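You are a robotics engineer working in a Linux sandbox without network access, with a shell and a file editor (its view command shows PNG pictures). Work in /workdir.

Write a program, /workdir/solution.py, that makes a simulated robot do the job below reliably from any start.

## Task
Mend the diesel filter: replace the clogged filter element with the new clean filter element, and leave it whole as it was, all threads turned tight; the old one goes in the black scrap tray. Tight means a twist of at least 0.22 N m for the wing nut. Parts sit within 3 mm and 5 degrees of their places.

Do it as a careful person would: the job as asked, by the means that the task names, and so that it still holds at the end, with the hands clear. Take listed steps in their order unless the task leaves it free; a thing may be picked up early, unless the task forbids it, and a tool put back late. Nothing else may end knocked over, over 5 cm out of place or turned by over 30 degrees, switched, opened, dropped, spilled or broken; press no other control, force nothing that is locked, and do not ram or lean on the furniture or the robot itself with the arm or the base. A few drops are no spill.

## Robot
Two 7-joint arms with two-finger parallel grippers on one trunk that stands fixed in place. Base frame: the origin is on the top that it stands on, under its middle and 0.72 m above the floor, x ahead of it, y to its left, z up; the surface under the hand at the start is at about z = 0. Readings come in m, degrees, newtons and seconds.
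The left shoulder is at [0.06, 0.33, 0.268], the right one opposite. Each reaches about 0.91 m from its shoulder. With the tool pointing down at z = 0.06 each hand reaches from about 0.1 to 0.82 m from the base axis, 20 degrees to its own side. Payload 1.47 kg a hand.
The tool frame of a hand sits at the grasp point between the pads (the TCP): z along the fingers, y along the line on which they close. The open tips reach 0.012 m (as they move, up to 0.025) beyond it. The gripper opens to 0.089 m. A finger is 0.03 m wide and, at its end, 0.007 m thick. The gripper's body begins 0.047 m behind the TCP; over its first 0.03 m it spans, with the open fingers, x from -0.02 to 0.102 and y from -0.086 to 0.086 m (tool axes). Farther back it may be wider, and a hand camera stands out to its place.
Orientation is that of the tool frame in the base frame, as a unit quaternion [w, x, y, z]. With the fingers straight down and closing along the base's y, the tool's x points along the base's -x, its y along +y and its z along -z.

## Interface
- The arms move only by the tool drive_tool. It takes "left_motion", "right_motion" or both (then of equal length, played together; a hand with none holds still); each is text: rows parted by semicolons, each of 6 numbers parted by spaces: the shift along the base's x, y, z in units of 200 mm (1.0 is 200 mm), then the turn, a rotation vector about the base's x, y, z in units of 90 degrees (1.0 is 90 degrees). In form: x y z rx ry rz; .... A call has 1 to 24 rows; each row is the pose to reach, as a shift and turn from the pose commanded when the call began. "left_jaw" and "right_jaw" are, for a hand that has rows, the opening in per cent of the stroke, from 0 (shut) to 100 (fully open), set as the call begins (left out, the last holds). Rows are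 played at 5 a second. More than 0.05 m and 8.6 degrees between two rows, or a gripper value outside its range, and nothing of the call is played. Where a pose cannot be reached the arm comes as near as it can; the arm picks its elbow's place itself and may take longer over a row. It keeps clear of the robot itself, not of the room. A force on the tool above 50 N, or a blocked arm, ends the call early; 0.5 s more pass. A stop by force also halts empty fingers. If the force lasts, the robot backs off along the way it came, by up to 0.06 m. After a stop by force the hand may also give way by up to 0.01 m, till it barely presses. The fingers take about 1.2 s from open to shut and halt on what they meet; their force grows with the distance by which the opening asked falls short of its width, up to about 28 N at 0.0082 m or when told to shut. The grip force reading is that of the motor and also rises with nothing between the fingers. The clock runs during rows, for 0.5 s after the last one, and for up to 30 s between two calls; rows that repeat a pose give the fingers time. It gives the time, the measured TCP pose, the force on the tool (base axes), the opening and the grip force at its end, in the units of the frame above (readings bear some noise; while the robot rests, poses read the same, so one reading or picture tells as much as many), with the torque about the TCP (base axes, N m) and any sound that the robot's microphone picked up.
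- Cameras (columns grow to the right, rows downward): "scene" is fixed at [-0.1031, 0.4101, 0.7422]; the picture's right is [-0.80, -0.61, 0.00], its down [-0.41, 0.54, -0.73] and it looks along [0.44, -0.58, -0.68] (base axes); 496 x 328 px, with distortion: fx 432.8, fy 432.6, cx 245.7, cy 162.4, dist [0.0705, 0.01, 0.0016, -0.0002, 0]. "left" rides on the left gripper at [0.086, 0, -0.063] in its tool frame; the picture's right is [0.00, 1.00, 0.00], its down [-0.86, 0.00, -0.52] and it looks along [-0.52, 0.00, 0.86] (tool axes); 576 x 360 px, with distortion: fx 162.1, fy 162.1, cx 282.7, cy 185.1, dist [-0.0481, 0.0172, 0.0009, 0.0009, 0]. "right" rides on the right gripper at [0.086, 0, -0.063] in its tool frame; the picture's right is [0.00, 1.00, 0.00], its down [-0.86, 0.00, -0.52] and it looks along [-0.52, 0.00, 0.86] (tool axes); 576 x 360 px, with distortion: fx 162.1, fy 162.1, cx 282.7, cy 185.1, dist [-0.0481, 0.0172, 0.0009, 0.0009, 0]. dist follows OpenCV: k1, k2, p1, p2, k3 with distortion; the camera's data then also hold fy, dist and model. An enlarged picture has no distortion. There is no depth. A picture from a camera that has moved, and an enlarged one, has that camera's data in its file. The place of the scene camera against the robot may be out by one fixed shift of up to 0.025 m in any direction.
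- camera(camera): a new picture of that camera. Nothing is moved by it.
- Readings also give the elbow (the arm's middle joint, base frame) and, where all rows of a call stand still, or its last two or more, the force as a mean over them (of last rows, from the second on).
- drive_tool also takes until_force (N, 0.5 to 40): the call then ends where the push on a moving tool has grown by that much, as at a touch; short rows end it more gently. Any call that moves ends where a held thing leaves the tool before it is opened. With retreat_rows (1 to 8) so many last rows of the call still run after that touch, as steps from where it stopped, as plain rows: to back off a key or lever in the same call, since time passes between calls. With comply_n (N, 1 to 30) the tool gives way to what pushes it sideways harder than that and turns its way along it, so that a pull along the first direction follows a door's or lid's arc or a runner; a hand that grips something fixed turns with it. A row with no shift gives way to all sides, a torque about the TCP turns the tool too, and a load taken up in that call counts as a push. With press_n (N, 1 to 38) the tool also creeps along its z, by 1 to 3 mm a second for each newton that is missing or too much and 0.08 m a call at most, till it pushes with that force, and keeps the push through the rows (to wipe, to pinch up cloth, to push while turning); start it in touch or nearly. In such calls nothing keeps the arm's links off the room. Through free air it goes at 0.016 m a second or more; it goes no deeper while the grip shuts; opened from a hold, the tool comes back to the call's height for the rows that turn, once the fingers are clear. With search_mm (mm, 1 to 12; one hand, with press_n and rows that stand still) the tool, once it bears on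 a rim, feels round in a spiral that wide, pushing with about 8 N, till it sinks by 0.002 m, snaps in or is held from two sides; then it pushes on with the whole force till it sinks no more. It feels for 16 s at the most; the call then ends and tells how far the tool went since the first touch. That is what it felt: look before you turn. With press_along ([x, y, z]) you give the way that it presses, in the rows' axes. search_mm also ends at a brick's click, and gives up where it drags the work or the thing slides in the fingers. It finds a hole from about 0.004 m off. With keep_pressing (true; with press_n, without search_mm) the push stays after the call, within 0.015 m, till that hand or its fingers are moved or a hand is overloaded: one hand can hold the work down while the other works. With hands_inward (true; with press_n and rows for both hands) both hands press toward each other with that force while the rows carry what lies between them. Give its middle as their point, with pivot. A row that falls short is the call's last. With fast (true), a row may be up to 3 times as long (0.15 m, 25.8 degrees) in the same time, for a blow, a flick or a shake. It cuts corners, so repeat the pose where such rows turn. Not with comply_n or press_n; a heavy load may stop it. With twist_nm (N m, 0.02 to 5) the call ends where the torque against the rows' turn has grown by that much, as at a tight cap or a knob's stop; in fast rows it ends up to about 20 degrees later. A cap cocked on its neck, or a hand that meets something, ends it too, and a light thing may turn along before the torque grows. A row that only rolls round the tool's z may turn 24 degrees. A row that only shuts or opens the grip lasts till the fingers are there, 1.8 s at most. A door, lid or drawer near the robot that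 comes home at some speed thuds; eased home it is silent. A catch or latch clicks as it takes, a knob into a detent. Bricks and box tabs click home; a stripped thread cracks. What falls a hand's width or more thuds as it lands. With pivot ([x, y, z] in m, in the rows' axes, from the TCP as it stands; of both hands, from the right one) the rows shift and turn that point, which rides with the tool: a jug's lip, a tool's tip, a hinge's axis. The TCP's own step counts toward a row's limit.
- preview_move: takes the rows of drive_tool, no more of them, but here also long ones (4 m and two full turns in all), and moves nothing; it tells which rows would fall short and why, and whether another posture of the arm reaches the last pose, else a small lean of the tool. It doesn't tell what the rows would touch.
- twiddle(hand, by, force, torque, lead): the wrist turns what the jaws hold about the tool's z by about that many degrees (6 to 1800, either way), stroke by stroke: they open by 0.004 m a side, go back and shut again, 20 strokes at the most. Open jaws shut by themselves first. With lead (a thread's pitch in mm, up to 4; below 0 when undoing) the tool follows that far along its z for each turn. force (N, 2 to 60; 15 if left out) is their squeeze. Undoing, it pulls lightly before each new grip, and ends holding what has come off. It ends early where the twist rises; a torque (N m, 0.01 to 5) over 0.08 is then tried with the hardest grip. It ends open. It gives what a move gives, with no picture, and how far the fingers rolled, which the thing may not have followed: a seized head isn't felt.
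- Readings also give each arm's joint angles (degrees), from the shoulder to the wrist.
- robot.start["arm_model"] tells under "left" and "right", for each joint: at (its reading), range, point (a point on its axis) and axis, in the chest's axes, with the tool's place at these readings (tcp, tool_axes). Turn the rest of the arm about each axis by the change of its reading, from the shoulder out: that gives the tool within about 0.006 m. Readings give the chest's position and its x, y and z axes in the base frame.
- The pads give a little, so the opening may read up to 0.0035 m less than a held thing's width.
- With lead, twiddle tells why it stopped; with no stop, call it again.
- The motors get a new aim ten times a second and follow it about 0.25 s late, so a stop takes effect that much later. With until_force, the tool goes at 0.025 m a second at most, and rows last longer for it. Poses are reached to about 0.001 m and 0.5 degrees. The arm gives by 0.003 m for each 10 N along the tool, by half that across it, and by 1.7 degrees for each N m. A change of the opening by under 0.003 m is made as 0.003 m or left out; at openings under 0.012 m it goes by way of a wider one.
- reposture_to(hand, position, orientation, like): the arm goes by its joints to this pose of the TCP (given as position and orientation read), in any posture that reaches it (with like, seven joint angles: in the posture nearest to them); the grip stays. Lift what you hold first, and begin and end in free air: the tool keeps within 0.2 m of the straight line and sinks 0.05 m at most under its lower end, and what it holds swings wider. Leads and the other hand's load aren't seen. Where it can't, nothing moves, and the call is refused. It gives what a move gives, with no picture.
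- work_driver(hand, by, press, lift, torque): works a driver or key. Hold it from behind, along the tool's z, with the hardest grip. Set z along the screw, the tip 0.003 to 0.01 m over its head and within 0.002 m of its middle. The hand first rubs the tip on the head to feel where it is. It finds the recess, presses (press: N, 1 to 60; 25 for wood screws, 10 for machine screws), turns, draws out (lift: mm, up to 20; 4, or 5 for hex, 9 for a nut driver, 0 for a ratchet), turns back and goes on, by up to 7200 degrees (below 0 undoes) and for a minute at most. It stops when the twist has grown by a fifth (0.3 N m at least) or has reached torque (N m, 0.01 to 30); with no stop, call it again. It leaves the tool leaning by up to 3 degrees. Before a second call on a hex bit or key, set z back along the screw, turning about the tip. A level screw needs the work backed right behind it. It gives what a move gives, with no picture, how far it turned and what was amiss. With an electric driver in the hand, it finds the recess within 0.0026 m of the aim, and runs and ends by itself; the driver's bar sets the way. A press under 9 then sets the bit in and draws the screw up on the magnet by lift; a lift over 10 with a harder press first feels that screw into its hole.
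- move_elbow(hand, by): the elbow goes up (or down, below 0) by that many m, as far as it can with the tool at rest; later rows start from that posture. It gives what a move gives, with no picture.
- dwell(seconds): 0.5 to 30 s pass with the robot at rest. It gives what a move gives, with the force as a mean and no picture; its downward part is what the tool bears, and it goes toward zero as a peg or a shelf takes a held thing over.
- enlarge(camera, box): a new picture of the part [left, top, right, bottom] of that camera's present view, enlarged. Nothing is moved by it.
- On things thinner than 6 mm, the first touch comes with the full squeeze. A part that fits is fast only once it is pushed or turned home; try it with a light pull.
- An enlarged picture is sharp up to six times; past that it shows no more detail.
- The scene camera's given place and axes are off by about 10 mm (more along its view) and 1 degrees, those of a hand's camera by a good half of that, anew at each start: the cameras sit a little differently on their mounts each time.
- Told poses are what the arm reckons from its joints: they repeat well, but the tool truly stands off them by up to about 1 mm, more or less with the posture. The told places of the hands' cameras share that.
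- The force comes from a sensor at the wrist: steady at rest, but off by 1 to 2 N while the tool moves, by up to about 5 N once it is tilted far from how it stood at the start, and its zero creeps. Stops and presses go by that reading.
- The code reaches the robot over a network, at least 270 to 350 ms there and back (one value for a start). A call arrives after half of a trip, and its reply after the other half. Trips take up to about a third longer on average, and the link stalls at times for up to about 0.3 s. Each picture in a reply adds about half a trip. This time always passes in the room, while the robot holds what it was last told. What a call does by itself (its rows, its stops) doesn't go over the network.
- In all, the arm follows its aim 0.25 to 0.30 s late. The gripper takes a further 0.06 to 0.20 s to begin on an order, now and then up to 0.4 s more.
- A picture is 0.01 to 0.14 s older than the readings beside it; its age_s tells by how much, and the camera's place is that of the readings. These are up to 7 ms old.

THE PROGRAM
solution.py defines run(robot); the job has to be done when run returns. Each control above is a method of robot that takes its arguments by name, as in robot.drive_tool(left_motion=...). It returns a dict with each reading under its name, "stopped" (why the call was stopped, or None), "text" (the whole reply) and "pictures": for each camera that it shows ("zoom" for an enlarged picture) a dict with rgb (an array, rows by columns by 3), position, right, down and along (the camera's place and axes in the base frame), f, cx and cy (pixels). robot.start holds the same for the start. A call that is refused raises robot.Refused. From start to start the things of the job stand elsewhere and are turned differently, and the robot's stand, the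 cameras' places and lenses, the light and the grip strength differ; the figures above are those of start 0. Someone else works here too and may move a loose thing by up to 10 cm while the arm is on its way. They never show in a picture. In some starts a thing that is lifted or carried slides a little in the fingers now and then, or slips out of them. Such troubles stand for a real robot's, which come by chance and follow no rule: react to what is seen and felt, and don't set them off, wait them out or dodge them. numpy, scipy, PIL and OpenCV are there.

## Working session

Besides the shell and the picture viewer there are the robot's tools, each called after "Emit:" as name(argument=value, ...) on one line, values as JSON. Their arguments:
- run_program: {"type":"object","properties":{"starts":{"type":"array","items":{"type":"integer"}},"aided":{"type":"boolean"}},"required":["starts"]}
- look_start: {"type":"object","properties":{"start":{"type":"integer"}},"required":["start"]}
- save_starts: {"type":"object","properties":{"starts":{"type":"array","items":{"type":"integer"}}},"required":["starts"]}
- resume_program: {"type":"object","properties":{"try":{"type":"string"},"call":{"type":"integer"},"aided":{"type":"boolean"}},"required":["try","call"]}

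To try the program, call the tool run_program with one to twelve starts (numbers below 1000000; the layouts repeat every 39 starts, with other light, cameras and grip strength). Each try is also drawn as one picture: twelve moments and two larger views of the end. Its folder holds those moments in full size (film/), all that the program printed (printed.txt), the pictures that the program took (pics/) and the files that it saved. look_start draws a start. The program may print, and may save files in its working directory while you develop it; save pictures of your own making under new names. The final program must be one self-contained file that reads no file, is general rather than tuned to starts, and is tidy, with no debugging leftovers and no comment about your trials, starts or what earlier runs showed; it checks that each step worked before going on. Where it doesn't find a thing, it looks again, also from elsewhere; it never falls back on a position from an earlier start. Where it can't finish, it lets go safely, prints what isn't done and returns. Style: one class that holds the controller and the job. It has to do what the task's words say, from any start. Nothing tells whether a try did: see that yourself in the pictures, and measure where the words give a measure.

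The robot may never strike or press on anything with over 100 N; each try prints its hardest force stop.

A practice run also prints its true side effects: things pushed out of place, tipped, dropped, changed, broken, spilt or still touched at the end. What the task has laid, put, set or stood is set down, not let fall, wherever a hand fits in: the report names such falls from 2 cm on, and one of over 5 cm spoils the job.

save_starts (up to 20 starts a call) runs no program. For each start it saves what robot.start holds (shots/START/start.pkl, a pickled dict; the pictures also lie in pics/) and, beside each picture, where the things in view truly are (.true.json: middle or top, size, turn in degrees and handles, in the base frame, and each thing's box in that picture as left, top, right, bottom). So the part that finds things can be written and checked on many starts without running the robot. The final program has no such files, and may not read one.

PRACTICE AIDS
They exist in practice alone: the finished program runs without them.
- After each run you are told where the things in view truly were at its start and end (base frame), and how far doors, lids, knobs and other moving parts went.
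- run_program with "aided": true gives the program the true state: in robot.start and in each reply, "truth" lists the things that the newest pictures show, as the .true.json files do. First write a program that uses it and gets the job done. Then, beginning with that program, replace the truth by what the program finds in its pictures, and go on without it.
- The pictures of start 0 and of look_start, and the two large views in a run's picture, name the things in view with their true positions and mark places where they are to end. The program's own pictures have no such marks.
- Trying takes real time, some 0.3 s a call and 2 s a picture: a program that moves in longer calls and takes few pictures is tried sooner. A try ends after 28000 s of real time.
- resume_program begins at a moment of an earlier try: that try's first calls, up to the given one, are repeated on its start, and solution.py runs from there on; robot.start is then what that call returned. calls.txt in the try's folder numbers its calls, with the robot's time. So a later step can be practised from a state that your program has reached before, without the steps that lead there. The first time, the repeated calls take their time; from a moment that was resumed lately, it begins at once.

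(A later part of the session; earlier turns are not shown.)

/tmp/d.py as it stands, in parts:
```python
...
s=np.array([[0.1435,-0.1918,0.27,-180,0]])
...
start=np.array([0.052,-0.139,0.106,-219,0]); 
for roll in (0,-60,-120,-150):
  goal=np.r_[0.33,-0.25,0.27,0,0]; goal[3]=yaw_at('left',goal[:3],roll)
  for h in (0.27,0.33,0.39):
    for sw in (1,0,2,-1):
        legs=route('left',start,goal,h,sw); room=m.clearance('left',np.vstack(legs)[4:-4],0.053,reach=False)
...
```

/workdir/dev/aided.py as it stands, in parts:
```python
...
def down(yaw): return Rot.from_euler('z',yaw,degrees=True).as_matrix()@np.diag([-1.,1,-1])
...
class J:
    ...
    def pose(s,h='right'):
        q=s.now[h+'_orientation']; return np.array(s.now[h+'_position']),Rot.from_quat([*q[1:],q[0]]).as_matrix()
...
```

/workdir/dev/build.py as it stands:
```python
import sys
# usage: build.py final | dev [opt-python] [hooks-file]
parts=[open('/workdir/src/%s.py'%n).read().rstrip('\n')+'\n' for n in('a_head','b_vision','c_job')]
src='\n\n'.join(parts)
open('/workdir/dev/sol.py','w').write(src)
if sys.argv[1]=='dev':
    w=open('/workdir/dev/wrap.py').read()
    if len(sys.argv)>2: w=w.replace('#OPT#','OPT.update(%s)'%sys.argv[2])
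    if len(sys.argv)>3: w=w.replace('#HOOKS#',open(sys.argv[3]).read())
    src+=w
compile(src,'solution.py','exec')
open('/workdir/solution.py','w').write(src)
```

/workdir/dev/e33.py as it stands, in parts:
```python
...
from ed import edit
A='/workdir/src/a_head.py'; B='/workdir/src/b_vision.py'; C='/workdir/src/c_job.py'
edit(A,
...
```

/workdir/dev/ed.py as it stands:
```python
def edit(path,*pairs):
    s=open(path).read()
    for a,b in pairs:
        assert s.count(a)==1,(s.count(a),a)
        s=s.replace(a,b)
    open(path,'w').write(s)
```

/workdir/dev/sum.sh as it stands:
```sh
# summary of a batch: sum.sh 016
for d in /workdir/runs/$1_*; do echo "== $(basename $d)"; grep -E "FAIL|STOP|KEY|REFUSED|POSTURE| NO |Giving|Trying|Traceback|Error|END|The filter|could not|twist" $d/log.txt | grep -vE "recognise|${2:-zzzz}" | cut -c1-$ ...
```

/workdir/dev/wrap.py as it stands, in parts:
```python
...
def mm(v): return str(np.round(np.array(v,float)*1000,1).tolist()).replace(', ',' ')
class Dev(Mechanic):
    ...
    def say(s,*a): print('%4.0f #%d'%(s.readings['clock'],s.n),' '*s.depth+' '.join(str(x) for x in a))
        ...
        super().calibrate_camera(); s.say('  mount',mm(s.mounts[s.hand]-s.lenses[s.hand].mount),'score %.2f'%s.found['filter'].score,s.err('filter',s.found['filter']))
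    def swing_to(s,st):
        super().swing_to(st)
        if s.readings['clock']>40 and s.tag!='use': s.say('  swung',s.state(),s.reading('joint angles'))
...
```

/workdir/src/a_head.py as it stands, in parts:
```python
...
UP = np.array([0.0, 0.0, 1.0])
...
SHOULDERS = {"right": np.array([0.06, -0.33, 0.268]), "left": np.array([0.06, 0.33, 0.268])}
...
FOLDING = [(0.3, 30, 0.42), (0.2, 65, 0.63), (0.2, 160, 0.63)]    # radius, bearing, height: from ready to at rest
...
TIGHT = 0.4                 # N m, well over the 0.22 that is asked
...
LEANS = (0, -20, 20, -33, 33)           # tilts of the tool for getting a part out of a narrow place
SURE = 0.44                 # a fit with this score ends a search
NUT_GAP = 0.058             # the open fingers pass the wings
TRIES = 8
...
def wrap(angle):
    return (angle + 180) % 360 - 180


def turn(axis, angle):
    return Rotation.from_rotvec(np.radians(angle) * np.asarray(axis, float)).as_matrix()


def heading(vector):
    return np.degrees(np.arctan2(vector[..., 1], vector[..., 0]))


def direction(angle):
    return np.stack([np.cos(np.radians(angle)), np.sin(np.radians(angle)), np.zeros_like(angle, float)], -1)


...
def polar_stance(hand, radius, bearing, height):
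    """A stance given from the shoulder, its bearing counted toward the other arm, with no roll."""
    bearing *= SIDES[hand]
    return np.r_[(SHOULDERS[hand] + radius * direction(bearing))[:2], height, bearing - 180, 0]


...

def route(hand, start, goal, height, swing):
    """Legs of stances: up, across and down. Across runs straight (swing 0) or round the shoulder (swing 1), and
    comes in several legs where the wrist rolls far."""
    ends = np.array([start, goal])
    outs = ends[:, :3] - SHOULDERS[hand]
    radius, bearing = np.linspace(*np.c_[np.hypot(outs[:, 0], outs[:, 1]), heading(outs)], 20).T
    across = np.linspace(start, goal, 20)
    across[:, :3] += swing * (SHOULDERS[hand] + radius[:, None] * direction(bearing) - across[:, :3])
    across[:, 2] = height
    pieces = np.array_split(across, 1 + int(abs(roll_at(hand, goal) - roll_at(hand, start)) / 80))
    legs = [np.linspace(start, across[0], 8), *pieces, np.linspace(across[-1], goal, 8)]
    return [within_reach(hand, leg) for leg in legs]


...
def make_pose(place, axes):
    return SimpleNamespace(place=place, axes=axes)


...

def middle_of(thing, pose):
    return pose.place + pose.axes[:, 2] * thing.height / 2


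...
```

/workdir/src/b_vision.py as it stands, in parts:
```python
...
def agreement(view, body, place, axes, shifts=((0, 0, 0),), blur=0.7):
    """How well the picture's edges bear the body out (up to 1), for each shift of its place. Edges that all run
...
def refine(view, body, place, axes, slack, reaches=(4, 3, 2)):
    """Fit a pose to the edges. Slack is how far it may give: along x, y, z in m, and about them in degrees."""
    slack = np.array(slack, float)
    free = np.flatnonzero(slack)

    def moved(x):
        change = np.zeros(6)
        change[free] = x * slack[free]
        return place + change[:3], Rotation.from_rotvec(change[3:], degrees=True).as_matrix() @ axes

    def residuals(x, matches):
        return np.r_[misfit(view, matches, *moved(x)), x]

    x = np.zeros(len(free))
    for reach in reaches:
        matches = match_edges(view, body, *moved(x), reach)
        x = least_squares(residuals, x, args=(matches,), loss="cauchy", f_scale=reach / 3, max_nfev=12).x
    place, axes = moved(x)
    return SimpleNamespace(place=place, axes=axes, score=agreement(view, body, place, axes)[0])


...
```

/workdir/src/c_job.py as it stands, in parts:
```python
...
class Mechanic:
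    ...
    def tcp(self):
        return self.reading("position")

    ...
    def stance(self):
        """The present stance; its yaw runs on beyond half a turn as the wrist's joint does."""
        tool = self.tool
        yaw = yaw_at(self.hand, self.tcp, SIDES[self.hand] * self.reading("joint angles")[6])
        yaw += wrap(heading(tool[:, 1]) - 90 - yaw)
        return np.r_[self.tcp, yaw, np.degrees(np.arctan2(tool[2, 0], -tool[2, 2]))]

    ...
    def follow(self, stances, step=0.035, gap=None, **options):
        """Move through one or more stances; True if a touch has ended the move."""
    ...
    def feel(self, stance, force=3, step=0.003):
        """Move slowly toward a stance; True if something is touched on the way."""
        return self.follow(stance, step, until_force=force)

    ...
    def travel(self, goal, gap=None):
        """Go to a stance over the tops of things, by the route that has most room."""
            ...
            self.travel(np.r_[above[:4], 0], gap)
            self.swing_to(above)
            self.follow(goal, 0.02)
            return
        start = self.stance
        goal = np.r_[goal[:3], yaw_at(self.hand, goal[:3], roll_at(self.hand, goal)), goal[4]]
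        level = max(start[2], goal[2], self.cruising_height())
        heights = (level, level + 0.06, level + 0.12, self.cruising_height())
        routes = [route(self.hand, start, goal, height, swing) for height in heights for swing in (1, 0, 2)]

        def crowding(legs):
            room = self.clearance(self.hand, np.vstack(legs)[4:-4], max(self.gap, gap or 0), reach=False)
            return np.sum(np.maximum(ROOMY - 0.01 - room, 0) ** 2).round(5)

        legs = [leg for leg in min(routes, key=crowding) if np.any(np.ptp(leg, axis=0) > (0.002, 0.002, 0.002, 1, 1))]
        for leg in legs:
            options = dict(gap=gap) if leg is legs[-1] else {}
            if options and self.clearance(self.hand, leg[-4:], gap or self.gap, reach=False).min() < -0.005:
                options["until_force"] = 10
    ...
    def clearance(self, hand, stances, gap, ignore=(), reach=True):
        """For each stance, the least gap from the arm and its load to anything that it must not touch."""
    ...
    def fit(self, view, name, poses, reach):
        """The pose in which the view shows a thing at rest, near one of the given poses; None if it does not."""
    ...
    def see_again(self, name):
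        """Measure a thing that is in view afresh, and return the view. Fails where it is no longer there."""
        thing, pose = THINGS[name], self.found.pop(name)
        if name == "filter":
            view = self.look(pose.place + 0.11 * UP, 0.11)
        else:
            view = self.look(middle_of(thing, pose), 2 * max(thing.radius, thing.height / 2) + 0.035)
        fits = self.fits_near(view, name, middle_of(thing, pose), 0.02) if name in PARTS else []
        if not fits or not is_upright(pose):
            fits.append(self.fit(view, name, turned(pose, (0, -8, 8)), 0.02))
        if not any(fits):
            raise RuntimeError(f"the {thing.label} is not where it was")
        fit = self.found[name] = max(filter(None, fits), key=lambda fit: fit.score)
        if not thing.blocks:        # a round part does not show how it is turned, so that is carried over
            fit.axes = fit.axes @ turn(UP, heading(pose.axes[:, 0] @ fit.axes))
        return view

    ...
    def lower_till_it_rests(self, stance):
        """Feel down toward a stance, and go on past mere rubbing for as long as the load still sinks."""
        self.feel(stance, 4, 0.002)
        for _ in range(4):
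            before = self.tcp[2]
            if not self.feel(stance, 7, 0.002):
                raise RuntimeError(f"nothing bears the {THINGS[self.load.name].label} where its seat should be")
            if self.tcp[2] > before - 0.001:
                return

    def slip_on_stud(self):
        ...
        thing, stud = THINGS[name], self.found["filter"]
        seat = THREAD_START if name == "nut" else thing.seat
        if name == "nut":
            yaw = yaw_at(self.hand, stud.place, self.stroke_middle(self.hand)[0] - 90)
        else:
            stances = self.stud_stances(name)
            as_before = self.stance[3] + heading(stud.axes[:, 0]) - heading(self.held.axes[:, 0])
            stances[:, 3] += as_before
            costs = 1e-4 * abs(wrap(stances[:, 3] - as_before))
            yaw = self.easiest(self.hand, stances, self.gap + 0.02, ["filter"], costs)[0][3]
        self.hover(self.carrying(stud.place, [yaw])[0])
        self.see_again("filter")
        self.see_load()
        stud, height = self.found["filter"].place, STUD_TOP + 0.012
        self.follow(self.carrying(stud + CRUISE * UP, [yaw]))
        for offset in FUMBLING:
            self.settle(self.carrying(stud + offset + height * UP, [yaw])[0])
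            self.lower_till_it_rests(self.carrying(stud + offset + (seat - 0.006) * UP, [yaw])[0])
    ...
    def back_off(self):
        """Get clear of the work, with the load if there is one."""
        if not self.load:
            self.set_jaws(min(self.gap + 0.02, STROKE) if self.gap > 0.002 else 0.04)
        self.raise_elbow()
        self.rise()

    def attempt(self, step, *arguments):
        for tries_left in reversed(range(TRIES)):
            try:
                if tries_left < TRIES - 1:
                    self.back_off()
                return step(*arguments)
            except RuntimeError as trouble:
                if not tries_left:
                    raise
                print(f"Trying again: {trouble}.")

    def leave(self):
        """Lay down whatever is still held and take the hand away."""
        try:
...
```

View /workdir/runs/031_start79/film.png

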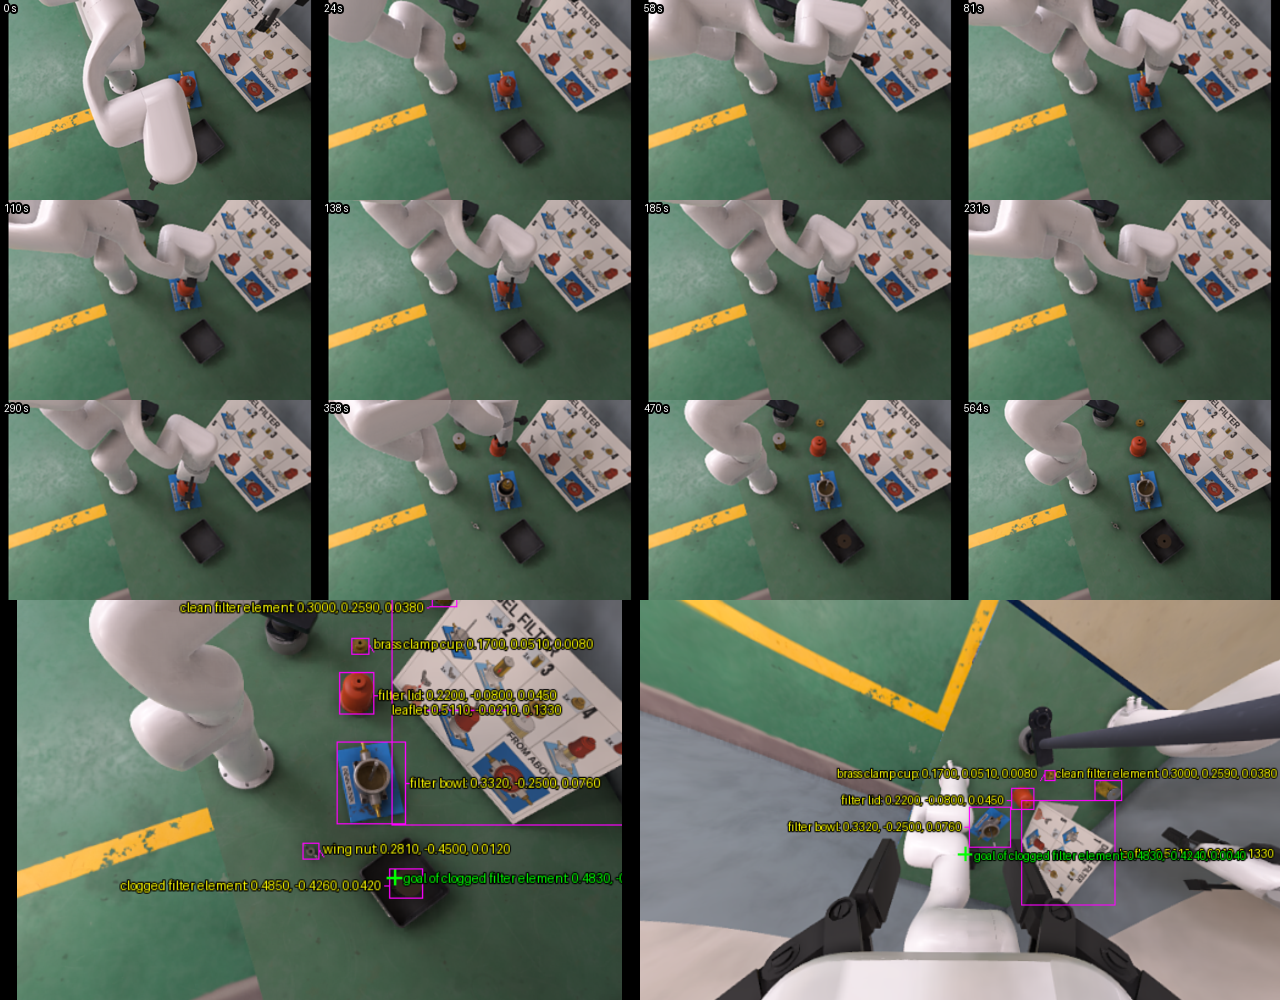

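```bash
cd /workdir && sed -n '/put_on nut/,/tighten_nut/p' runs/031_start92/log.txt | cut -c1-200 | head -70; grep -E "fit.* filter" runs/031_start92/log.txt | awk '{print $1,$2,$8,$9,$10,$11}' | uniq -f2 | tr '\n' ';'
```

```text
 718 #370 put_on nut
 718 #370  choose nut {'right': (35, -15), 'left': (35, 0)}
 718 #370  use right
 718 #370  fetch nut
 718 #370   pick_up nut
 718 #370      hold fitting [310.5 -90.1 26.5] roll -9 tilt 0 release 0 merit 35.0
 723 #373      fit[67] nut ok s=0.55 c=0.54 [310.4 -90.1 0.0] y52 t0 err=[-0.6 -0.1 -0.5] tilt=0
 723 #373      fit[67] nut NO s=0.32 c=0.33 [310.7 -89.7 12.4] y-27 t108 err=[-6.5 -8.7 -3.2] tilt=0
 723 #373      fit[67] nut NO s=0.19 c=0.36 [311.8 -88.2 14.1] y-26 t123 err=[-3.4 -6.9 -4.2] tilt=0
 723 #373      fit[67] nut NO s=0.25 c=0.42 [314.6 -84.7 23.0] y-128 t180 err=[3.6 5.3 -0.5] tilt=0
 731 #375      feel 3 to z 26.5 free p=[310.7 -90.5 26.9] yaw=-127 roll=-9 tilt=-0 F=[-0.3 -0.6 -0.2] Tz=-0.02 gap=42.4 j3=20
 737 #379      shut p=[310.7 -89.4 27.2] yaw=-127 roll=-9 tilt=-0 F=[-0.7 -0.4 -0.2] Tz=-0.01 gap=18.1 j3=20
 737 #380      fit[68] nut ok s=0.65 c=0.54 [310.1 -90.6 0.0] y53 t0 err=[-0.9 -0.6 -0.5] tilt=0
 737 #380      load [-1.3 0.0 27.2]
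 739 #381  slip_on_stud
 749 #386     fit[69] filter ok s=0.51 c=0.67 [276.5 112.8 0.0] y34 t0 err=[-0.5 0.8 -0.0] tilt=0
 749 #387     fit[70] nut ok s=0.55 c=0.89 [317.0 92.0 182.2] y154 t0 err=[1.1 0.0 -0.3] tilt=0
 749 #387     load [-1.4 0.0 27.2]
 758 #392     feel 4 to z 163.8 TOUCH p=[275.7 113.4 178.1] yaw=-26 roll=-90 tilt=-0 F=[-0.2 -1.2  0.2] Tz=0.00 gap=18.1 j3=23
 760 #393     feel 7 to z 163.8 TOUCH p=[275.3 113.3 178.3] yaw=-26 roll=-90 tilt=-0 F=[-0.2 -1.2  0. ] Tz=-0.02 gap=18.1 j3=23
 760 #394     fit[71] nut ok s=0.57 c=0.95 [276.8 112.8 151.1] y154 t0 err=[0.8 -0.2 -0.4] tilt=1
 760 #394     load [-1.4 0.1 27.2]
 767 #399     feel 4 to z 163.8 TOUCH p=[276.5 113.3 177.6] yaw=-26 roll=-90 tilt=0 F=[-0.6 -1.  -0.1] Tz=0.00 gap=18.1 j3=23
 769 #400     feel 7 to z 163.8 TOUCH p=[276.5 113.3 177.6] yaw=-26 roll=-90 tilt=0 F=[-0.8 -1.4  0.1] Tz=-0.01 gap=18.1 j3=23
 769 #401     fit[72] nut ok s=0.54 c=0.96 [277.8 112.7 150.4] y154 t0 err=[0.8 -0.2 -0.1] tilt=0
 769 #401     load [-1.4 0.0 27.2]
 775 #405     feel 4 to z 163.8 TOUCH p=[274.4 114.3 179.1] yaw=-26 roll=-90 tilt=0 F=[-0.6 -1.   0.1] Tz=-0.02 gap=18.1 j3=24
 777 #406     feel 7 to z 163.8 TOUCH p=[274.4 114.4 179.1] yaw=-26 roll=-90 tilt=0 F=[-0.7 -1.   0.4] Tz=-0.01 gap=18.1 j3=24
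 777 #407     fit[73] nut ok s=0.54 c=0.96 [275.7 113.8 151.9] y154 t0 err=[0.7 -1.1 -0.6] tilt=1
 777 #407     load [-1.4 0.0 27.2]
 785 #412     feel 4 to z 163.8 TOUCH p=[276.1 112.1 169.3] yaw=-26 roll=-90 tilt=0 F=[ 2.   1.4 -2.6] Tz=-0.02 gap=18.1 j3=24
 787 #413     feel 7 to z 163.8 free p=[276.1 112.1 169.3] yaw=-26 roll=-90 tilt=0 F=[1.8 0.2 5.1] Tz=-0.03 gap=18.1 j3=24
 787 #413   FAIL slip_on_stud nothing bears the wing nut where its seat should be p=[276.1 112.1 169.3] yaw=-26 roll=-90 tilt=0 F=[1.8 0.2 5.1] Tz=-0.03 gap=18.1 j3=24
Trying again: nothing bears the wing nut where its seat should be.
 787 #413 back_off
 788 #414  STOP stopped in row 3 (right hand): the held thing left the tool; the commanded pose is now the measured one
 788 #414  FAIL back_off the part has slipped from the fingers p=[274.2 111.8 206.0] yaw=-26 roll=-90 tilt=-0 F=[-0.4 -0.5 -0.1] Tz=0.00 gap=0.0 j3=24
Trying again: the part has slipped from the fingers.
 788 #414 back_off
 791 #416 put_on nut
 796 #419    fit[74] nut NO s=0.13 c=0.67 [276.5 112.8 146.6] y167 t0 err=[4.5 5.8 4.1] tilt=0
 796 #419    fit[74] nut ok s=0.54 c=0.80 [271.8 106.6 142.4] y156 t0 err=[-0.2 -0.3 -0.1] tilt=0
 801 #422    fit[75] filter ok s=0.49 c=0.55 [272.4 107.7 0.0] y34 t0 err=[0.4 0.7 -0.0] tilt=0
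 801 #422    fit[75] nut ok s=0.53 c=0.79 [272.4 107.7 143.5] y156 t0 err=[0.4 0.7 1.0] tilt=0
 801 #422 tighten_nut
 801 #422  put_on nut
 806 #426     fit[76] filter ok s=0.45 c=0.52 [272.5 107.5 0.0] y34 t0 err=[0.5 0.5 -0.0] tilt=0
 806 #426     fit[76] nut ok s=0.52 c=0.73 [272.5 107.5 143.7] y156 t0 err=[0.5 0.5 1.2] tilt=0
 811 #429    fit[77] filter ok s=0.47 c=0.52 [272.5 107.5 0.0] y34 t0 err=[0.5 0.5 -0.0] tilt=0
 811 #429    fit[77] nut ok s=0.52 c=0.74 [272.5 107.5 143.6] y156 t0 err=[0.5 0.5 1.1] tilt=0
 819 #431    feel 3 to z 170.1 free p=[272.3 107.2 170.1] yaw=-24 roll=-92 tilt=-0 F=[-0.6 -0.5  0. ] Tz=-0.01 gap=58.0 j3=26
 821 #432    shut p=[272.3 107.1 170.3] yaw=-24 roll=-92 tilt=-0 F=[-0.9 -1.4  0. ] Tz=0.00 gap=18.1 j3=26
 827 #433    wind -180 False p=[272.0 107.4 169.7] yaw=-204 roll=88 tilt=-0 F=[-3.9 -1.3  0.2] Tz=0.03 gap=18.1 j3=16
 831 #436    fit[78] filter ok s=0.51 c=0.57 [273.6 107.0 0.0] y35 t0 err=[1.6 0.0 -0.0] tilt=0
 831 #436    fit[78] nut ok s=0.45 c=0.88 [273.6 107.0 142.4] y156 t0 err=[1.6 0.0 0.9] tilt=0
 840 #441    shut p=[273.7 106.4 169.3] yaw=-24 roll=-92 tilt=-0 F=[-1.1 -2.4 -0.3] Tz=-0.02 gap=18.1 j3=24
 846 #442    wind -180 False p=[270.6 107.8 168.3] yaw=-204 roll=89 tilt=-1 F=[-5.  -0.5 -0.1] Tz=0.03 gap=18.1 j3=14
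 851 #445    fit[79] filter ok s=0.49 c=0.57 [273.3 107.2 0.0] y35 t0 err=[1.3 0.2 -0.0] tilt=0
 851 #445    fit[79] nut ok s=0.48 c=0.89 [273.3 107.2 141.6] y158 t0 err=[1.3 0.2 0.1] tilt=0
 859 #450    shut p=[272.7 107.4 167.5] yaw=-22 roll=-94 tilt=0 F=[-1.8 -3.1  0.3] Tz=0.00 gap=18.1 j3=27
 865 #451    wind -180 False p=[271.6 107.5 166.6] yaw=-202 roll=86 tilt=-0 F=[-3.5 -2.5  0.3] Tz=0.02 gap=18.1 j3=17
 869 #454    fit[80] filter ok s=0.53 c=0.57 [272.6 107.6 0.0] y35 t0 err=[0.6 0.6 -0.0] tilt=0
 869 #454    fit[80] nut ok s=0.46 c=0.90 [272.6 107.6 141.0] y159 t0 err=[0.6 0.6 0.5] tilt=0
 874 #456    shut p=[272.9 107.1 166.9] yaw=-21 roll=-95 tilt=0 F=[-1.7 -3.1  0.1] Tz=0.00 gap=18.1 j3=30
 880 #457    wind -180 False p=[271.7 107.5 166.2] yaw=-201 roll=85 tilt=-0 F=[-3.1 -3.1  0.8] Tz=0.02 gap=18.1 j3=19
 884 #460    fit[81] filter ok s=0.52 c=0.57 [272.6 107.9 0.0] y35 t0 err=[0.6 0.9 -0.0] tilt=0
 884 #460    fit[81] nut ok s=0.47 c=0.91 [272.6 107.9 140.2] y160 t0 err=[0.6 0.9 -0.3] tilt=0
 888 #462    shut p=[272.9 107.1 166.2] yaw=-20 roll=-96 tilt=-0 F=[-1.4 -2.9 -0.3] Tz=-0.02 gap=18.1 j3=27
 894 #463    wind -180 False p=[271.8 107.8 165.7] yaw=-200 roll=84 tilt=-0 F=[-4.6 -2.8  1.1] Tz=0.03 gap=18.1 j3=17
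 899 #466    fit[82] filter ok s=0.52 c=0.57 [272.7 107.4 0.0] y35 t0 err=[0.7 0.4 -0.0] tilt=0
18 #9 [273.5 120.4 0.0] y34;80 #44 [276.7 111.6 0.0] y34;96 #51 [276.4 112.6 0.0] y34;112 #60 [276.8 112.0 0.0] y33;124 #66 [276.6 112.2 0.0] y34;136 #72 [276.1 113.0 0.0] y34;152 #81 [277.2 112.2 0.0] y34;168 #90 [276.2 112.3 0.0] y34;181 #97 [276.3 112.3 0.0] y34;193 #103 [276.9 111.9 0.0] y34;206 #110 [276.7 112.1 0.0] y34;230 #122 [276.1 112.4 0.0] y34;250 #132 [276.1 112.1 0.0] y34;275 #145 [276.3 112.2 0.0] y34;326 #169 [276.3 112.1 0.0] y34;365 #188 [276.3 111.9 0.0] y34;445 #228 [277.7 112.1 0.0] y34;547 #280 [277.5 112.2 0.0] y34;582 #295 [277.9 112.0 0.0] y34;620 #313 [277.0 113.2 0.0] y34;666 #344 [276.9 112.4 0.0] y34;688 #356 [276.9 112.8 0.0] y34;718 #370 [277.2 112.7 0.0] y34;749 #386 [276.5 112.8 0.0] y34;801 #422 [272.4 107.7 0.0] y34;806 #426 [272.5 107.5 0.0] y34;831 #436 [273.6 107.0 0.0] y35;851 #445 [273.3 107.2 0.0] y35;869 #454 [272.6 107.6 0.0] y35;884 #460 [272.6 107.9 0.0] y35;899 #466 [272.7 107.4 0.0] y35;914 #472 [272.9 107.3 0.0] y35;929 #478 [272.9 107.4 0.0] y35;946 #485 [273.2 107.4 0.0] y35;960 #491 [272.6 107.6 0.0] y35;976 #497 [273.3 107.5 0.0] y35;992 #504 [272.9 107.7 0.0] y35;1006 #510 [273.4 107.3 0.0] y35;1088 #569 [272.1 107.9 0.0] y34;
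```

```bash
cd /workdir && awk '$1>=760 && $1<=1075' runs/031_start87/log.txt | grep -v " NO " | cut -c1-200 | head -120
```

```text
 765 #386      feel 3 to z 99.5 free p=[290.4 -280.0 99.2] yaw=-247 roll=-2 tilt=-0 F=[ 0.1 -0.3 -0.2] Tz=-0.02 gap=53.5 j3=6
 767 #387      shut p=[290.4 -280.0 99.4] yaw=-247 roll=-2 tilt=-0 F=[ 0.1  0.  -0.2] Tz=-0.04 gap=28.8 j3=6
 767 #388      fit[72] lid ok s=0.60 c=0.83 [290.3 -280.0 0.0] y42 t0 err=[-0.7 0.0 -0.5] tilt=0
 767 #388      load [0.2 -0.3 99.4]
 769 #389  slip_on_stud
 771 #390   STOP stopped in row 5 (left hand): the held thing left the tool; the commanded pose is now the measured one
 771 #390   FAIL slip_on_stud the part has slipped from the fingers p=[290.4 -280.0 253.0] yaw=-247 roll=-2 tilt=0 F=[ 0.3 -0.2 -0.3] Tz=-0.03 gap=0.0 j3=6
 771 #390 back_off
 774 #392 put_on lid
 784 #398  recognise lid
 784 #399     fit[75] lid ok s=0.52 c=0.88 [281.8 -339.6 39.5] y76 t93 err=[0.8 1.5 1.1] tilt=93
 784 #399  choose lid {'right': (35, -181), 'left': (35, -10)}
 784 #399  use right
 800 #404  fetch lid
 800 #404   pick_up lid
 800 #404      hold righting [322.0 -349.8 41.0] roll 10 tilt -23 release 60 merit 35.0
 816 #407      fit[76] lid ok s=0.57 c=0.78 [282.0 -341.2 39.5] y76 t93 err=[1.1 -0.3 1.1] tilt=93
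 816 #407      fit[76] lid ok s=0.57 c=0.78 [282.0 -341.2 39.5] y76 t93 err=[1.1 -0.3 1.1] tilt=93
 823 #409      feel 3 to z 41.0 free p=[322.2 -351.8 40.9] yaw=-194 roll=9 tilt=-23 F=[ 0.3  0.8 -0.6] Tz=0.03 gap=88.7 j3=-16
 825 #410      shut p=[322.3 -351.8 41.0] yaw=-194 roll=9 tilt=-23 F=[-0.9  1.1  0.4] Tz=0.03 gap=68.5 j3=-16
 826 #411  set_aside
 826 #411     easiest right [506.1 -191.4 47.0] roll -0 tilt 60 merit 35
 826 #411   set_down
 834 #414      swung p=[505.6 -191.7 234.2] yaw=-163 roll=0 tilt=60 F=[ 0.3  0.7 -3.6] Tz=-0.09 gap=68.5 j3=0 [ 17.2 -11.    0.1 165.2   0.  -34.3   0.1]
 840 #416      feel 6 to z 67.0 free p=[506.6 -191.3 66.9] yaw=-163 roll=0 tilt=60 F=[ 0.3  0.3 -2.6] Tz=-0.05 gap=68.5 j3=0
 842 #417      feel 2.5 to z 39.0 TOUCH p=[506.5 -191.7 48.0] yaw=-163 roll=-0 tilt=60 F=[ 0.3  0.5 -3.3] Tz=-0.07 gap=68.5 j3=0
 846 #420      fit[77] lid ok s=0.66 c=0.98 [500.1 -194.8 0.0] y-0 t0 err=[-0.9 0.2 -0.5] tilt=0
 846 #420  choose lid {'right': (35, -181), 'left': (35, -10)}
 846 #420  use right
 846 #420  fetch lid
 846 #420   pick_up lid
 846 #420      hold fitting [500.1 -194.8 99.5] roll -0 tilt 0 release 0 merit 35.0
 853 #422      swung p=[460.0 -206.6 205.4] yaw=-162 roll=-0 tilt=-0 F=[ 0.5  1.  -0.9] Tz=-0.02 gap=88.7 j3=-1 [ 17.7  -8.1  -0.6 129.7   0.   58.5  -0.5]
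 856 #425      fit[78] lid ok s=0.66 c=0.90 [500.7 -194.7 0.0] y0 t0 err=[-0.3 0.3 -0.5] tilt=0
 862 #427      feel 3 to z 99.5 free p=[500.5 -194.5 99.2] yaw=-163 roll=-0 tilt=0 F=[ 0.1  1.3 -0.4] Tz=-0.02 gap=54.0 j3=-0
 864 #428      shut p=[500.9 -194.9 99.5] yaw=-163 roll=-0 tilt=0 F=[ 0.9  0.7 -0.1] Tz=-0.01 gap=28.8 j3=-0
 864 #429      fit[79] lid ok s=0.64 c=0.80 [500.3 -194.9 0.0] y107 t0 err=[-0.7 0.1 -0.5] tilt=0
 864 #429      load [-0.8 -0.4 99.5]
 867 #430  slip_on_stud
 874 #433   elbow [ 51.7 -31.7  19.6 135.   10.9  75.2  45.9]
 874 #434     fit[80] filter ok s=0.67 c=0.47 [178.6 5.2 0.0] y110 t0 err=[0.6 0.2 -0.0] tilt=0
 874 #435     fit[81] lid ok s=0.52 c=0.86 [137.2 -9.1 184.9] y107 t1 err=[0.4 0.6 -0.6] tilt=0
 874 #435     load [0.4 -0.2 99.5]
 895 #442     feel 4 to z 139.6 TOUCH p=[178.0 5.2 148.6] yaw=-160 roll=51 tilt=0 F=[ 0.3  1.  -2.8] Tz=-0.01 gap=28.5 j3=22
 897 #443     feel 7 to z 139.6 TOUCH p=[178.2 5.2 148.9] yaw=-160 roll=51 tilt=0 F=[ 0.   1.1 -2.8] Tz=-0.01 gap=28.5 j3=22
 897 #444     fit[82] lid ok s=0.47 c=0.81 [178.8 5.8 49.4] y103 t0 err=[0.8 0.6 -0.1] tilt=0
 897 #444     load [0.4 -0.2 99.5]
 905 #449    fit[83] filter ok s=0.61 c=0.59 [178.0 5.6 0.0] y110 t0 err=[0.0 0.6 -0.0] tilt=0
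 905 #449    fit[83] lid ok s=0.56 c=0.95 [178.0 5.6 45.8] y110 t0 err=[0.0 0.6 -0.7] tilt=0
 905 #449 put_on nut
 905 #449  choose nut {'right': (35, -184), 'left': (35, -4)}
 905 #449  use right
 905 #449  fetch nut
 905 #449   pick_up nut
 905 #449      hold fitting [310.2 -150.1 26.5] roll 4 tilt 0 release 0 merit 35.0
 910 #452      fit[84] nut ok s=0.56 c=0.52 [310.5 -150.1 0.0] y31 t0 err=[-0.5 -0.1 -0.5] tilt=0
 918 #454      feel 3 to z 26.5 free p=[310.8 -149.7 26.8] yaw=-149 roll=5 tilt=0 F=[ 0.5  1.2 -0.8] Tz=-0.01 gap=42.5 j3=-1
 920 #455      shut p=[310.7 -149.9 26.6] yaw=-149 roll=5 tilt=0 F=[ 0.3  0.8 -0.7] Tz=-0.01 gap=0.0 j3=-1
 920 #455    FAIL pick_up the fingers have missed their hold p=[310.7 -149.9 26.6] yaw=-149 roll=5 tilt=0 F=[ 0.3  0.8 -0.7] Tz=-0.01 gap=0.0 j3=-1
 920 #455 back_off
 925 #457 put_on nut
 925 #457  choose nut {'right': (35, -184), 'left': (35, -4)}
 925 #457  use left
 940 #463  fetch nut
 940 #463   pick_up nut
 940 #463      hold fitting [310.5 -150.1 26.5] roll 87 tilt 0 release 0 merit 35.0
 948 #467    FAIL pick_up the wing nut is not where it was p=[309.7 -150.3 81.1] yaw=-329 roll=87 tilt=-0 F=[-0.4 -0.4 -0.7] Tz=-0.04 gap=42.8 j3=12
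 948 #467 back_off
 959 #469 put_on nut
 971 #475  recognise nut
 971 #476     fit[88] nut ok s=0.51 c=0.64 [238.3 -114.8 0.0] y19 t0 err=[0.3 1.2 -0.5] tilt=0
 971 #476     fit[88] nut ok s=0.43 c=0.55 [241.8 -114.8 23.0] y-179 t180 err=[3.8 1.2 -0.5] tilt=0
 971 #476  choose nut {'right': (35, -184), 'left': (35, -4)}
 971 #476  use left
 971 #476  fetch nut
 971 #476   pick_up nut
 971 #476      hold moving [239.0 -116.1 36.9] roll -8 tilt -33 release -33 merit -1.4
 983 #479    FAIL pick_up the wing nut is not where it was p=[253.9 -141.5 82.6] yaw=-240 roll=-8 tilt=-33 F=[-0.4 -0.4 -0.6] Tz=-0.08 gap=70.0 j3=25
 983 #479 back_off
 994 #481 put_on nut
 998 #483  elbow [ 58.  -23.1  10.9 143.    5.2  59.9  -4.5]
1005 #487  recognise nut
1005 #488     fit[92] nut ok s=0.52 c=0.64 [237.9 -115.2 0.0] y19 t0 err=[-0.1 0.8 -0.5] tilt=0
1005 #488     fit[92] nut ok s=0.44 c=0.54 [241.3 -115.4 23.0] y179 t180 err=[3.3 0.6 -0.5] tilt=0
1005 #488  choose nut {'right': (35, -184), 'left': (35, -4)}
1005 #488  use left
1005 #488  fetch nut
1005 #488   pick_up nut
1005 #488      hold moving [239.2 -115.9 36.9] roll 142 tilt 33 release 33 merit -2.5
1028 #494    elbow [  44.4   41.2   19.3   85.5    4.5   83.5 -149.3]
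1028 #495      fit[93] nut ok s=0.61 c=0.66 [238.4 -116.0 0.0] y19 t0 err=[0.4 -0.0 -0.5] tilt=0
1028 #495      fit[93] nut ok s=0.50 c=0.64 [238.6 -116.2 23.0] y-160 t180 err=[0.6 -0.2 -0.5] tilt=0
1036 #497      feel 3 to z 36.9 free p=[239.5 -116.7 37.2] yaw=-390 roll=142 tilt=33 F=[-0.2 -0.3 -0.5] Tz=-0.05 gap=70.0 j3=20
1038 #498      shut p=[239.7 -116.8 37.4] yaw=-390 roll=142 tilt=33 F=[-0.3 -0.5 -0.4] Tz=-0.08 gap=16.8 j3=20
1040 #499  set_aside
1040 #499     easiest left [379.1 -178.8 37.5] roll -0 tilt 33 merit 35
1040 #499   set_down
1050 #503      swung p=[379.0 -178.7 218.9] yaw=-238 roll=-0 tilt=33 F=[ 0.  -0.9 -1.1] Tz=0.00 gap=16.8 j3=2 [ 55.7   8.    2.2 123.1  -1.   15.8   0.8]
1056 #505      feel 6 to z 57.5 free p=[379.1 -179.2 57.6] yaw=-238 roll=-0 tilt=33 F=[-0.1 -0.5 -0.5] Tz=0.00 gap=16.8 j3=-1
1059 #506      feel 2.5 to z 29.5 TOUCH p=[378.4 -179.2 37.5] yaw=-238 roll=-0 tilt=33 F=[-0.1 -0.6  0.1] Tz=-0.03 gap=16.8 j3=-0
1062 #509      fit[94] nut ok s=0.62 c=0.62 [379.9 -178.5 0.0] y140 t0 err=[-0.1 0.5 -0.5] tilt=0
1062 #509      fit[94] nut ok s=0.49 c=0.60 [379.8 -178.3 23.0] y-40 t180 err=[-0.2 0.7 -0.5] tilt=0
1062 #509  choose nut {'right': (35, -184), 'left': (35, -4)}
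1062 #509  use left
1062 #509  fetch nut
1062 #509   pick_up nut
1062 #509      hold fitting [379.9 -178.5 26.5] roll -18 tilt 0 release 0 merit 35.0
1070 #511      swung p=[364.1 -153.4 204.9] yaw=-238 roll=0 tilt=-0 F=[-0.4 -0.7 -0.4] Tz=-0.03 gap=36.7 j3=2 [56.  20.5  2.1 94.2 -0.5 65.5  0.3]
1074 #514      fit[95] nut ok s=0.57 c=0.52 [379.8 -178.6 0.0] y140 t0 err=[-0.2 0.4 -0.5] tilt=0
```

```bash
cd /workdir && python3 - <<'E'
import sys; sys.path.insert(0,'dev')
from ed import edit
edit('src/a_head.py',
('''    """Legs of stances: up, across and down. Across runs straight (swing 0) or round the shoulder (swing 1), and
    comes in several legs where the wrist rolls far."""''',
'''    """Legs of stances: up, across and down. Across runs straight (swing 0), round the shoulder (swing 1) or bows
    toward it (below 0), and comes in several legs where the wrist rolls far."""'''),
('''def middle_of(thing, pose):''','''def turned_like(axes, earlier):
    """A round part does not show how it is turned about its own axis, so that is carried over from earlier axes."""
    return axes @ turn(UP, heading(earlier[:, 0] @ axes))


def middle_of(thing, pose):'''))
edit('src/b_vision.py',
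('''    place, axes = moved(x)
    return SimpleNamespace(place=place, axes=axes, score=agreement(view, body, place, axes)[0])
''','''    fit = make_pose(*moved(x))
    fit.score = agreement(view, body, fit.place, fit.axes)[0]
    if not body.planes:
        fit.axes = turned_like(fit.axes, axes)
    return fit
'''))
edit('src/c_job.py',
('''        if not thing.blocks:        # a round part does not show how it is turned, so that is carried over
            fit.axes = fit.axes @ turn(UP, heading(pose.axes[:, 0] @ fit.axes))
''','''        if not thing.blocks:
            fit.axes = turned_like(fit.axes, pose.axes)
'''),
('''        routes = [route(self.hand, start, goal, height, swing) for height in heights for swing in (1, 0, 2)]
''','''        routes = [route(self.hand, start, goal, height, swing)
                  for swings in ((1, 0, 2), (-1, -3, -6)) for height in heights for swing in swings]
'''),
('''            if not self.feel(stance, 7, 0.002):
                raise RuntimeError(f"nothing''','''            if not self.feel(stance, 7, 0.002) and self.tcp[2] < stance[2] + 0.003:
                raise RuntimeError(f"nothing'''),
('''            costs = 1e-4 * abs(wrap(stances[:, 3] - as_before))
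''','''            costs = 0 if name == "new" else 1e-4 * abs(wrap(stances[:, 3] - as_before))
'''),
('''    def attempt(self, step, *arguments):
        for tries_left in reversed(range(TRIES)):
            try:
                if tries_left < TRIES - 1:
                    self.back_off()
                return step(*arguments)
            except RuntimeError as trouble:
                if not tries_left:
                    raise
''','''    def attempt(self, step, *arguments):
        """Try a step till it works, backing off between tries; later ones begin from the arm's ready stance."""
        for failures in range(TRIES):
            try:
                if failures > 0:
                    self.back_off()
                if failures > 1:
                    self.travel(polar_stance(self.hand, *FOLDING[0]))
                return step(*arguments)
            except RuntimeError as trouble:
                if failures == TRIES - 1:
                    raise
'''))
E
python3 dev/build.py final; sed -i 's/for sw in (1,0,2,-1)/for sw in (0,-1,-3,-6)/; s/for roll in (0,-60,-120,-150)/for roll in (0,)/' /tmp/d.py; python3 /tmp/d.py | tail -12
```

```text
0 0.27 0 min -0.029 crowd 0.02284
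0 0.27 -1 min -0.012 crowd 0.00958
0 0.27 -3 min 0.010 crowd 0.00088
0 0.27 -6 min 0.017 crowd 0.00016
0 0.33 0 min -0.037 crowd 0.03152
0 0.33 -1 min -0.018 crowd 0.01460
0 0.33 -3 min 0.004 crowd 0.00216
0 0.33 -6 min 0.012 crowd 0.00071
0 0.39 0 min -0.038 crowd 0.03307
0 0.39 -1 min -0.019 crowd 0.01560
0 0.39 -3 min 0.003 crowd 0.00257
0 0.39 -6 min 0.010 crowd 0.00099
```

```bash
cd /workdir && python3 - <<'E'
import sys; sys.path.insert(0,'dev')
from ed import edit
edit('src/a_head.py',
('''def route(hand, start, goal, height, swing):
    """Legs of stances: up, across and down. Across runs straight (swing 0), round the shoulder (swing 1) or bows
    toward it (below 0), and comes in several legs where the wrist rolls far."""
    ends = np.array([start, goal])
    outs = ends[:, :3] - SHOULDERS[hand]
    radius, bearing = np.linspace(*np.c_[np.hypot(outs[:, 0], outs[:, 1]), heading(outs)], 20).T
    across = np.linspace(start, goal, 20)
    across[:, :3] += swing * (SHOULDERS[hand] + radius[:, None] * direction(bearing) - across[:, :3])
    across[:, 2] = height
''','''def route(hand, start, goal, height, bow):
    """Legs of stances: up, across and down. Across runs round the shoulder, bowed outward by that share of its
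    length, and comes in several legs where the wrist rolls far."""
    outs = np.array([start[:3], goal[:3]]) - SHOULDERS[hand]
    radius, bearing = np.linspace(*np.c_[np.hypot(outs[:, 0], outs[:, 1]), heading(outs)], 20).T
    radius += bow * min(np.linalg.norm((goal - start)[:2]), 0.4) * np.sin(np.linspace(0, np.pi, 20))
    across = np.linspace(start, goal, 20)
    across[:, :3] = SHOULDERS[hand] + radius[:, None] * direction(bearing)
    across[:, 2] = height
'''))
edit('src/c_job.py',
('''        routes = [route(self.hand, start, goal, height, swing)
                  for swings in ((1, 0, 2), (-1, -3, -6)) for height in heights for swing in swings]
''','''        routes = [route(self.hand, start, goal, height, bow) for height in heights for bow in BOWS]
'''))
edit('src/a_head.py',
('''SURE = 0.44 ''','''BOWS = (0, -0.12, 0.12, -0.25, -0.4)    # how far a route may bow outward, as a share of its length
SURE = 0.44 '''))
edit('dev/wrap.py',
('''    def swing_to(s,st):''','''    def follow(s,stances,*a,**k):
        st=np.atleast_2d(stances)
        if len(st)>3 and len(s.walls) and s.readings['clock']>25:
            r=s.clearance(s.hand,st,s.gap,[n for n in s.found if n!='tray' or s.tag=='set_down'] if st[:,2].min()<0.2 else (),reach=False)
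            if r.min()<-0.008: s.say('  TIGHT %.0f'%(r.min()*1000),s.hand,mm(st[r.argmin(),:3]),st[r.argmin(),3:])
        return super().follow(stances,*a,**k)
    def swing_to(s,st):'''))
E
python3 dev/build.py final; sed -i 's/for sw in (0,-1,-3,-6)/for sw in BOWS/' /tmp/d.py; python3 /tmp/d.py | tail -15; sed -i 's/twist" \$d/twist|TIGHT" $d/' dev/sum.sh; cat dev/sum.sh
```

```text
0 0.27 0 min -0.048 crowd 0.04240
0 0.27 -0.12 min -0.022 crowd 0.01913
0 0.27 0.12 min -0.071 crowd 0.06553
0 0.27 -0.25 min 0.005 crowd 0.00298
0 0.27 -0.4 min 0.017 crowd 0.00012
0 0.33 0 min -0.058 crowd 0.05609
0 0.33 -0.12 min -0.030 crowd 0.02711
0 0.33 0.12 min -0.084 crowd 0.08606
0 0.33 -0.25 min -0.001 crowd 0.00614
0 0.33 -0.4 min 0.012 crowd 0.00067
0 0.39 0 min -0.060 crowd 0.05848
0 0.39 -0.12 min -0.031 crowd 0.02855
0 0.39 0.12 min -0.086 crowd 0.09018
0 0.39 -0.25 min -0.002 crowd 0.00687
0 0.39 -0.4 min 0.010 crowd 0.00097
# summary of a batch: sum.sh 016
for d in /workdir/runs/$1_*; do echo "== $(basename $d)"; grep -E "FAIL|STOP|KEY|REFUSED|POSTURE| NO |Giving|Trying|Traceback|Error|END|The filter|could not|twist|TIGHT" $d/log.txt | grep -vE "recognise|${2:-zzzz}" | cut -c1-${3:-200}; done
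```

```bash
cd /workdir && python3 dev/build.py dev "dict(jpg=1)"
```

```text
(no output)
```

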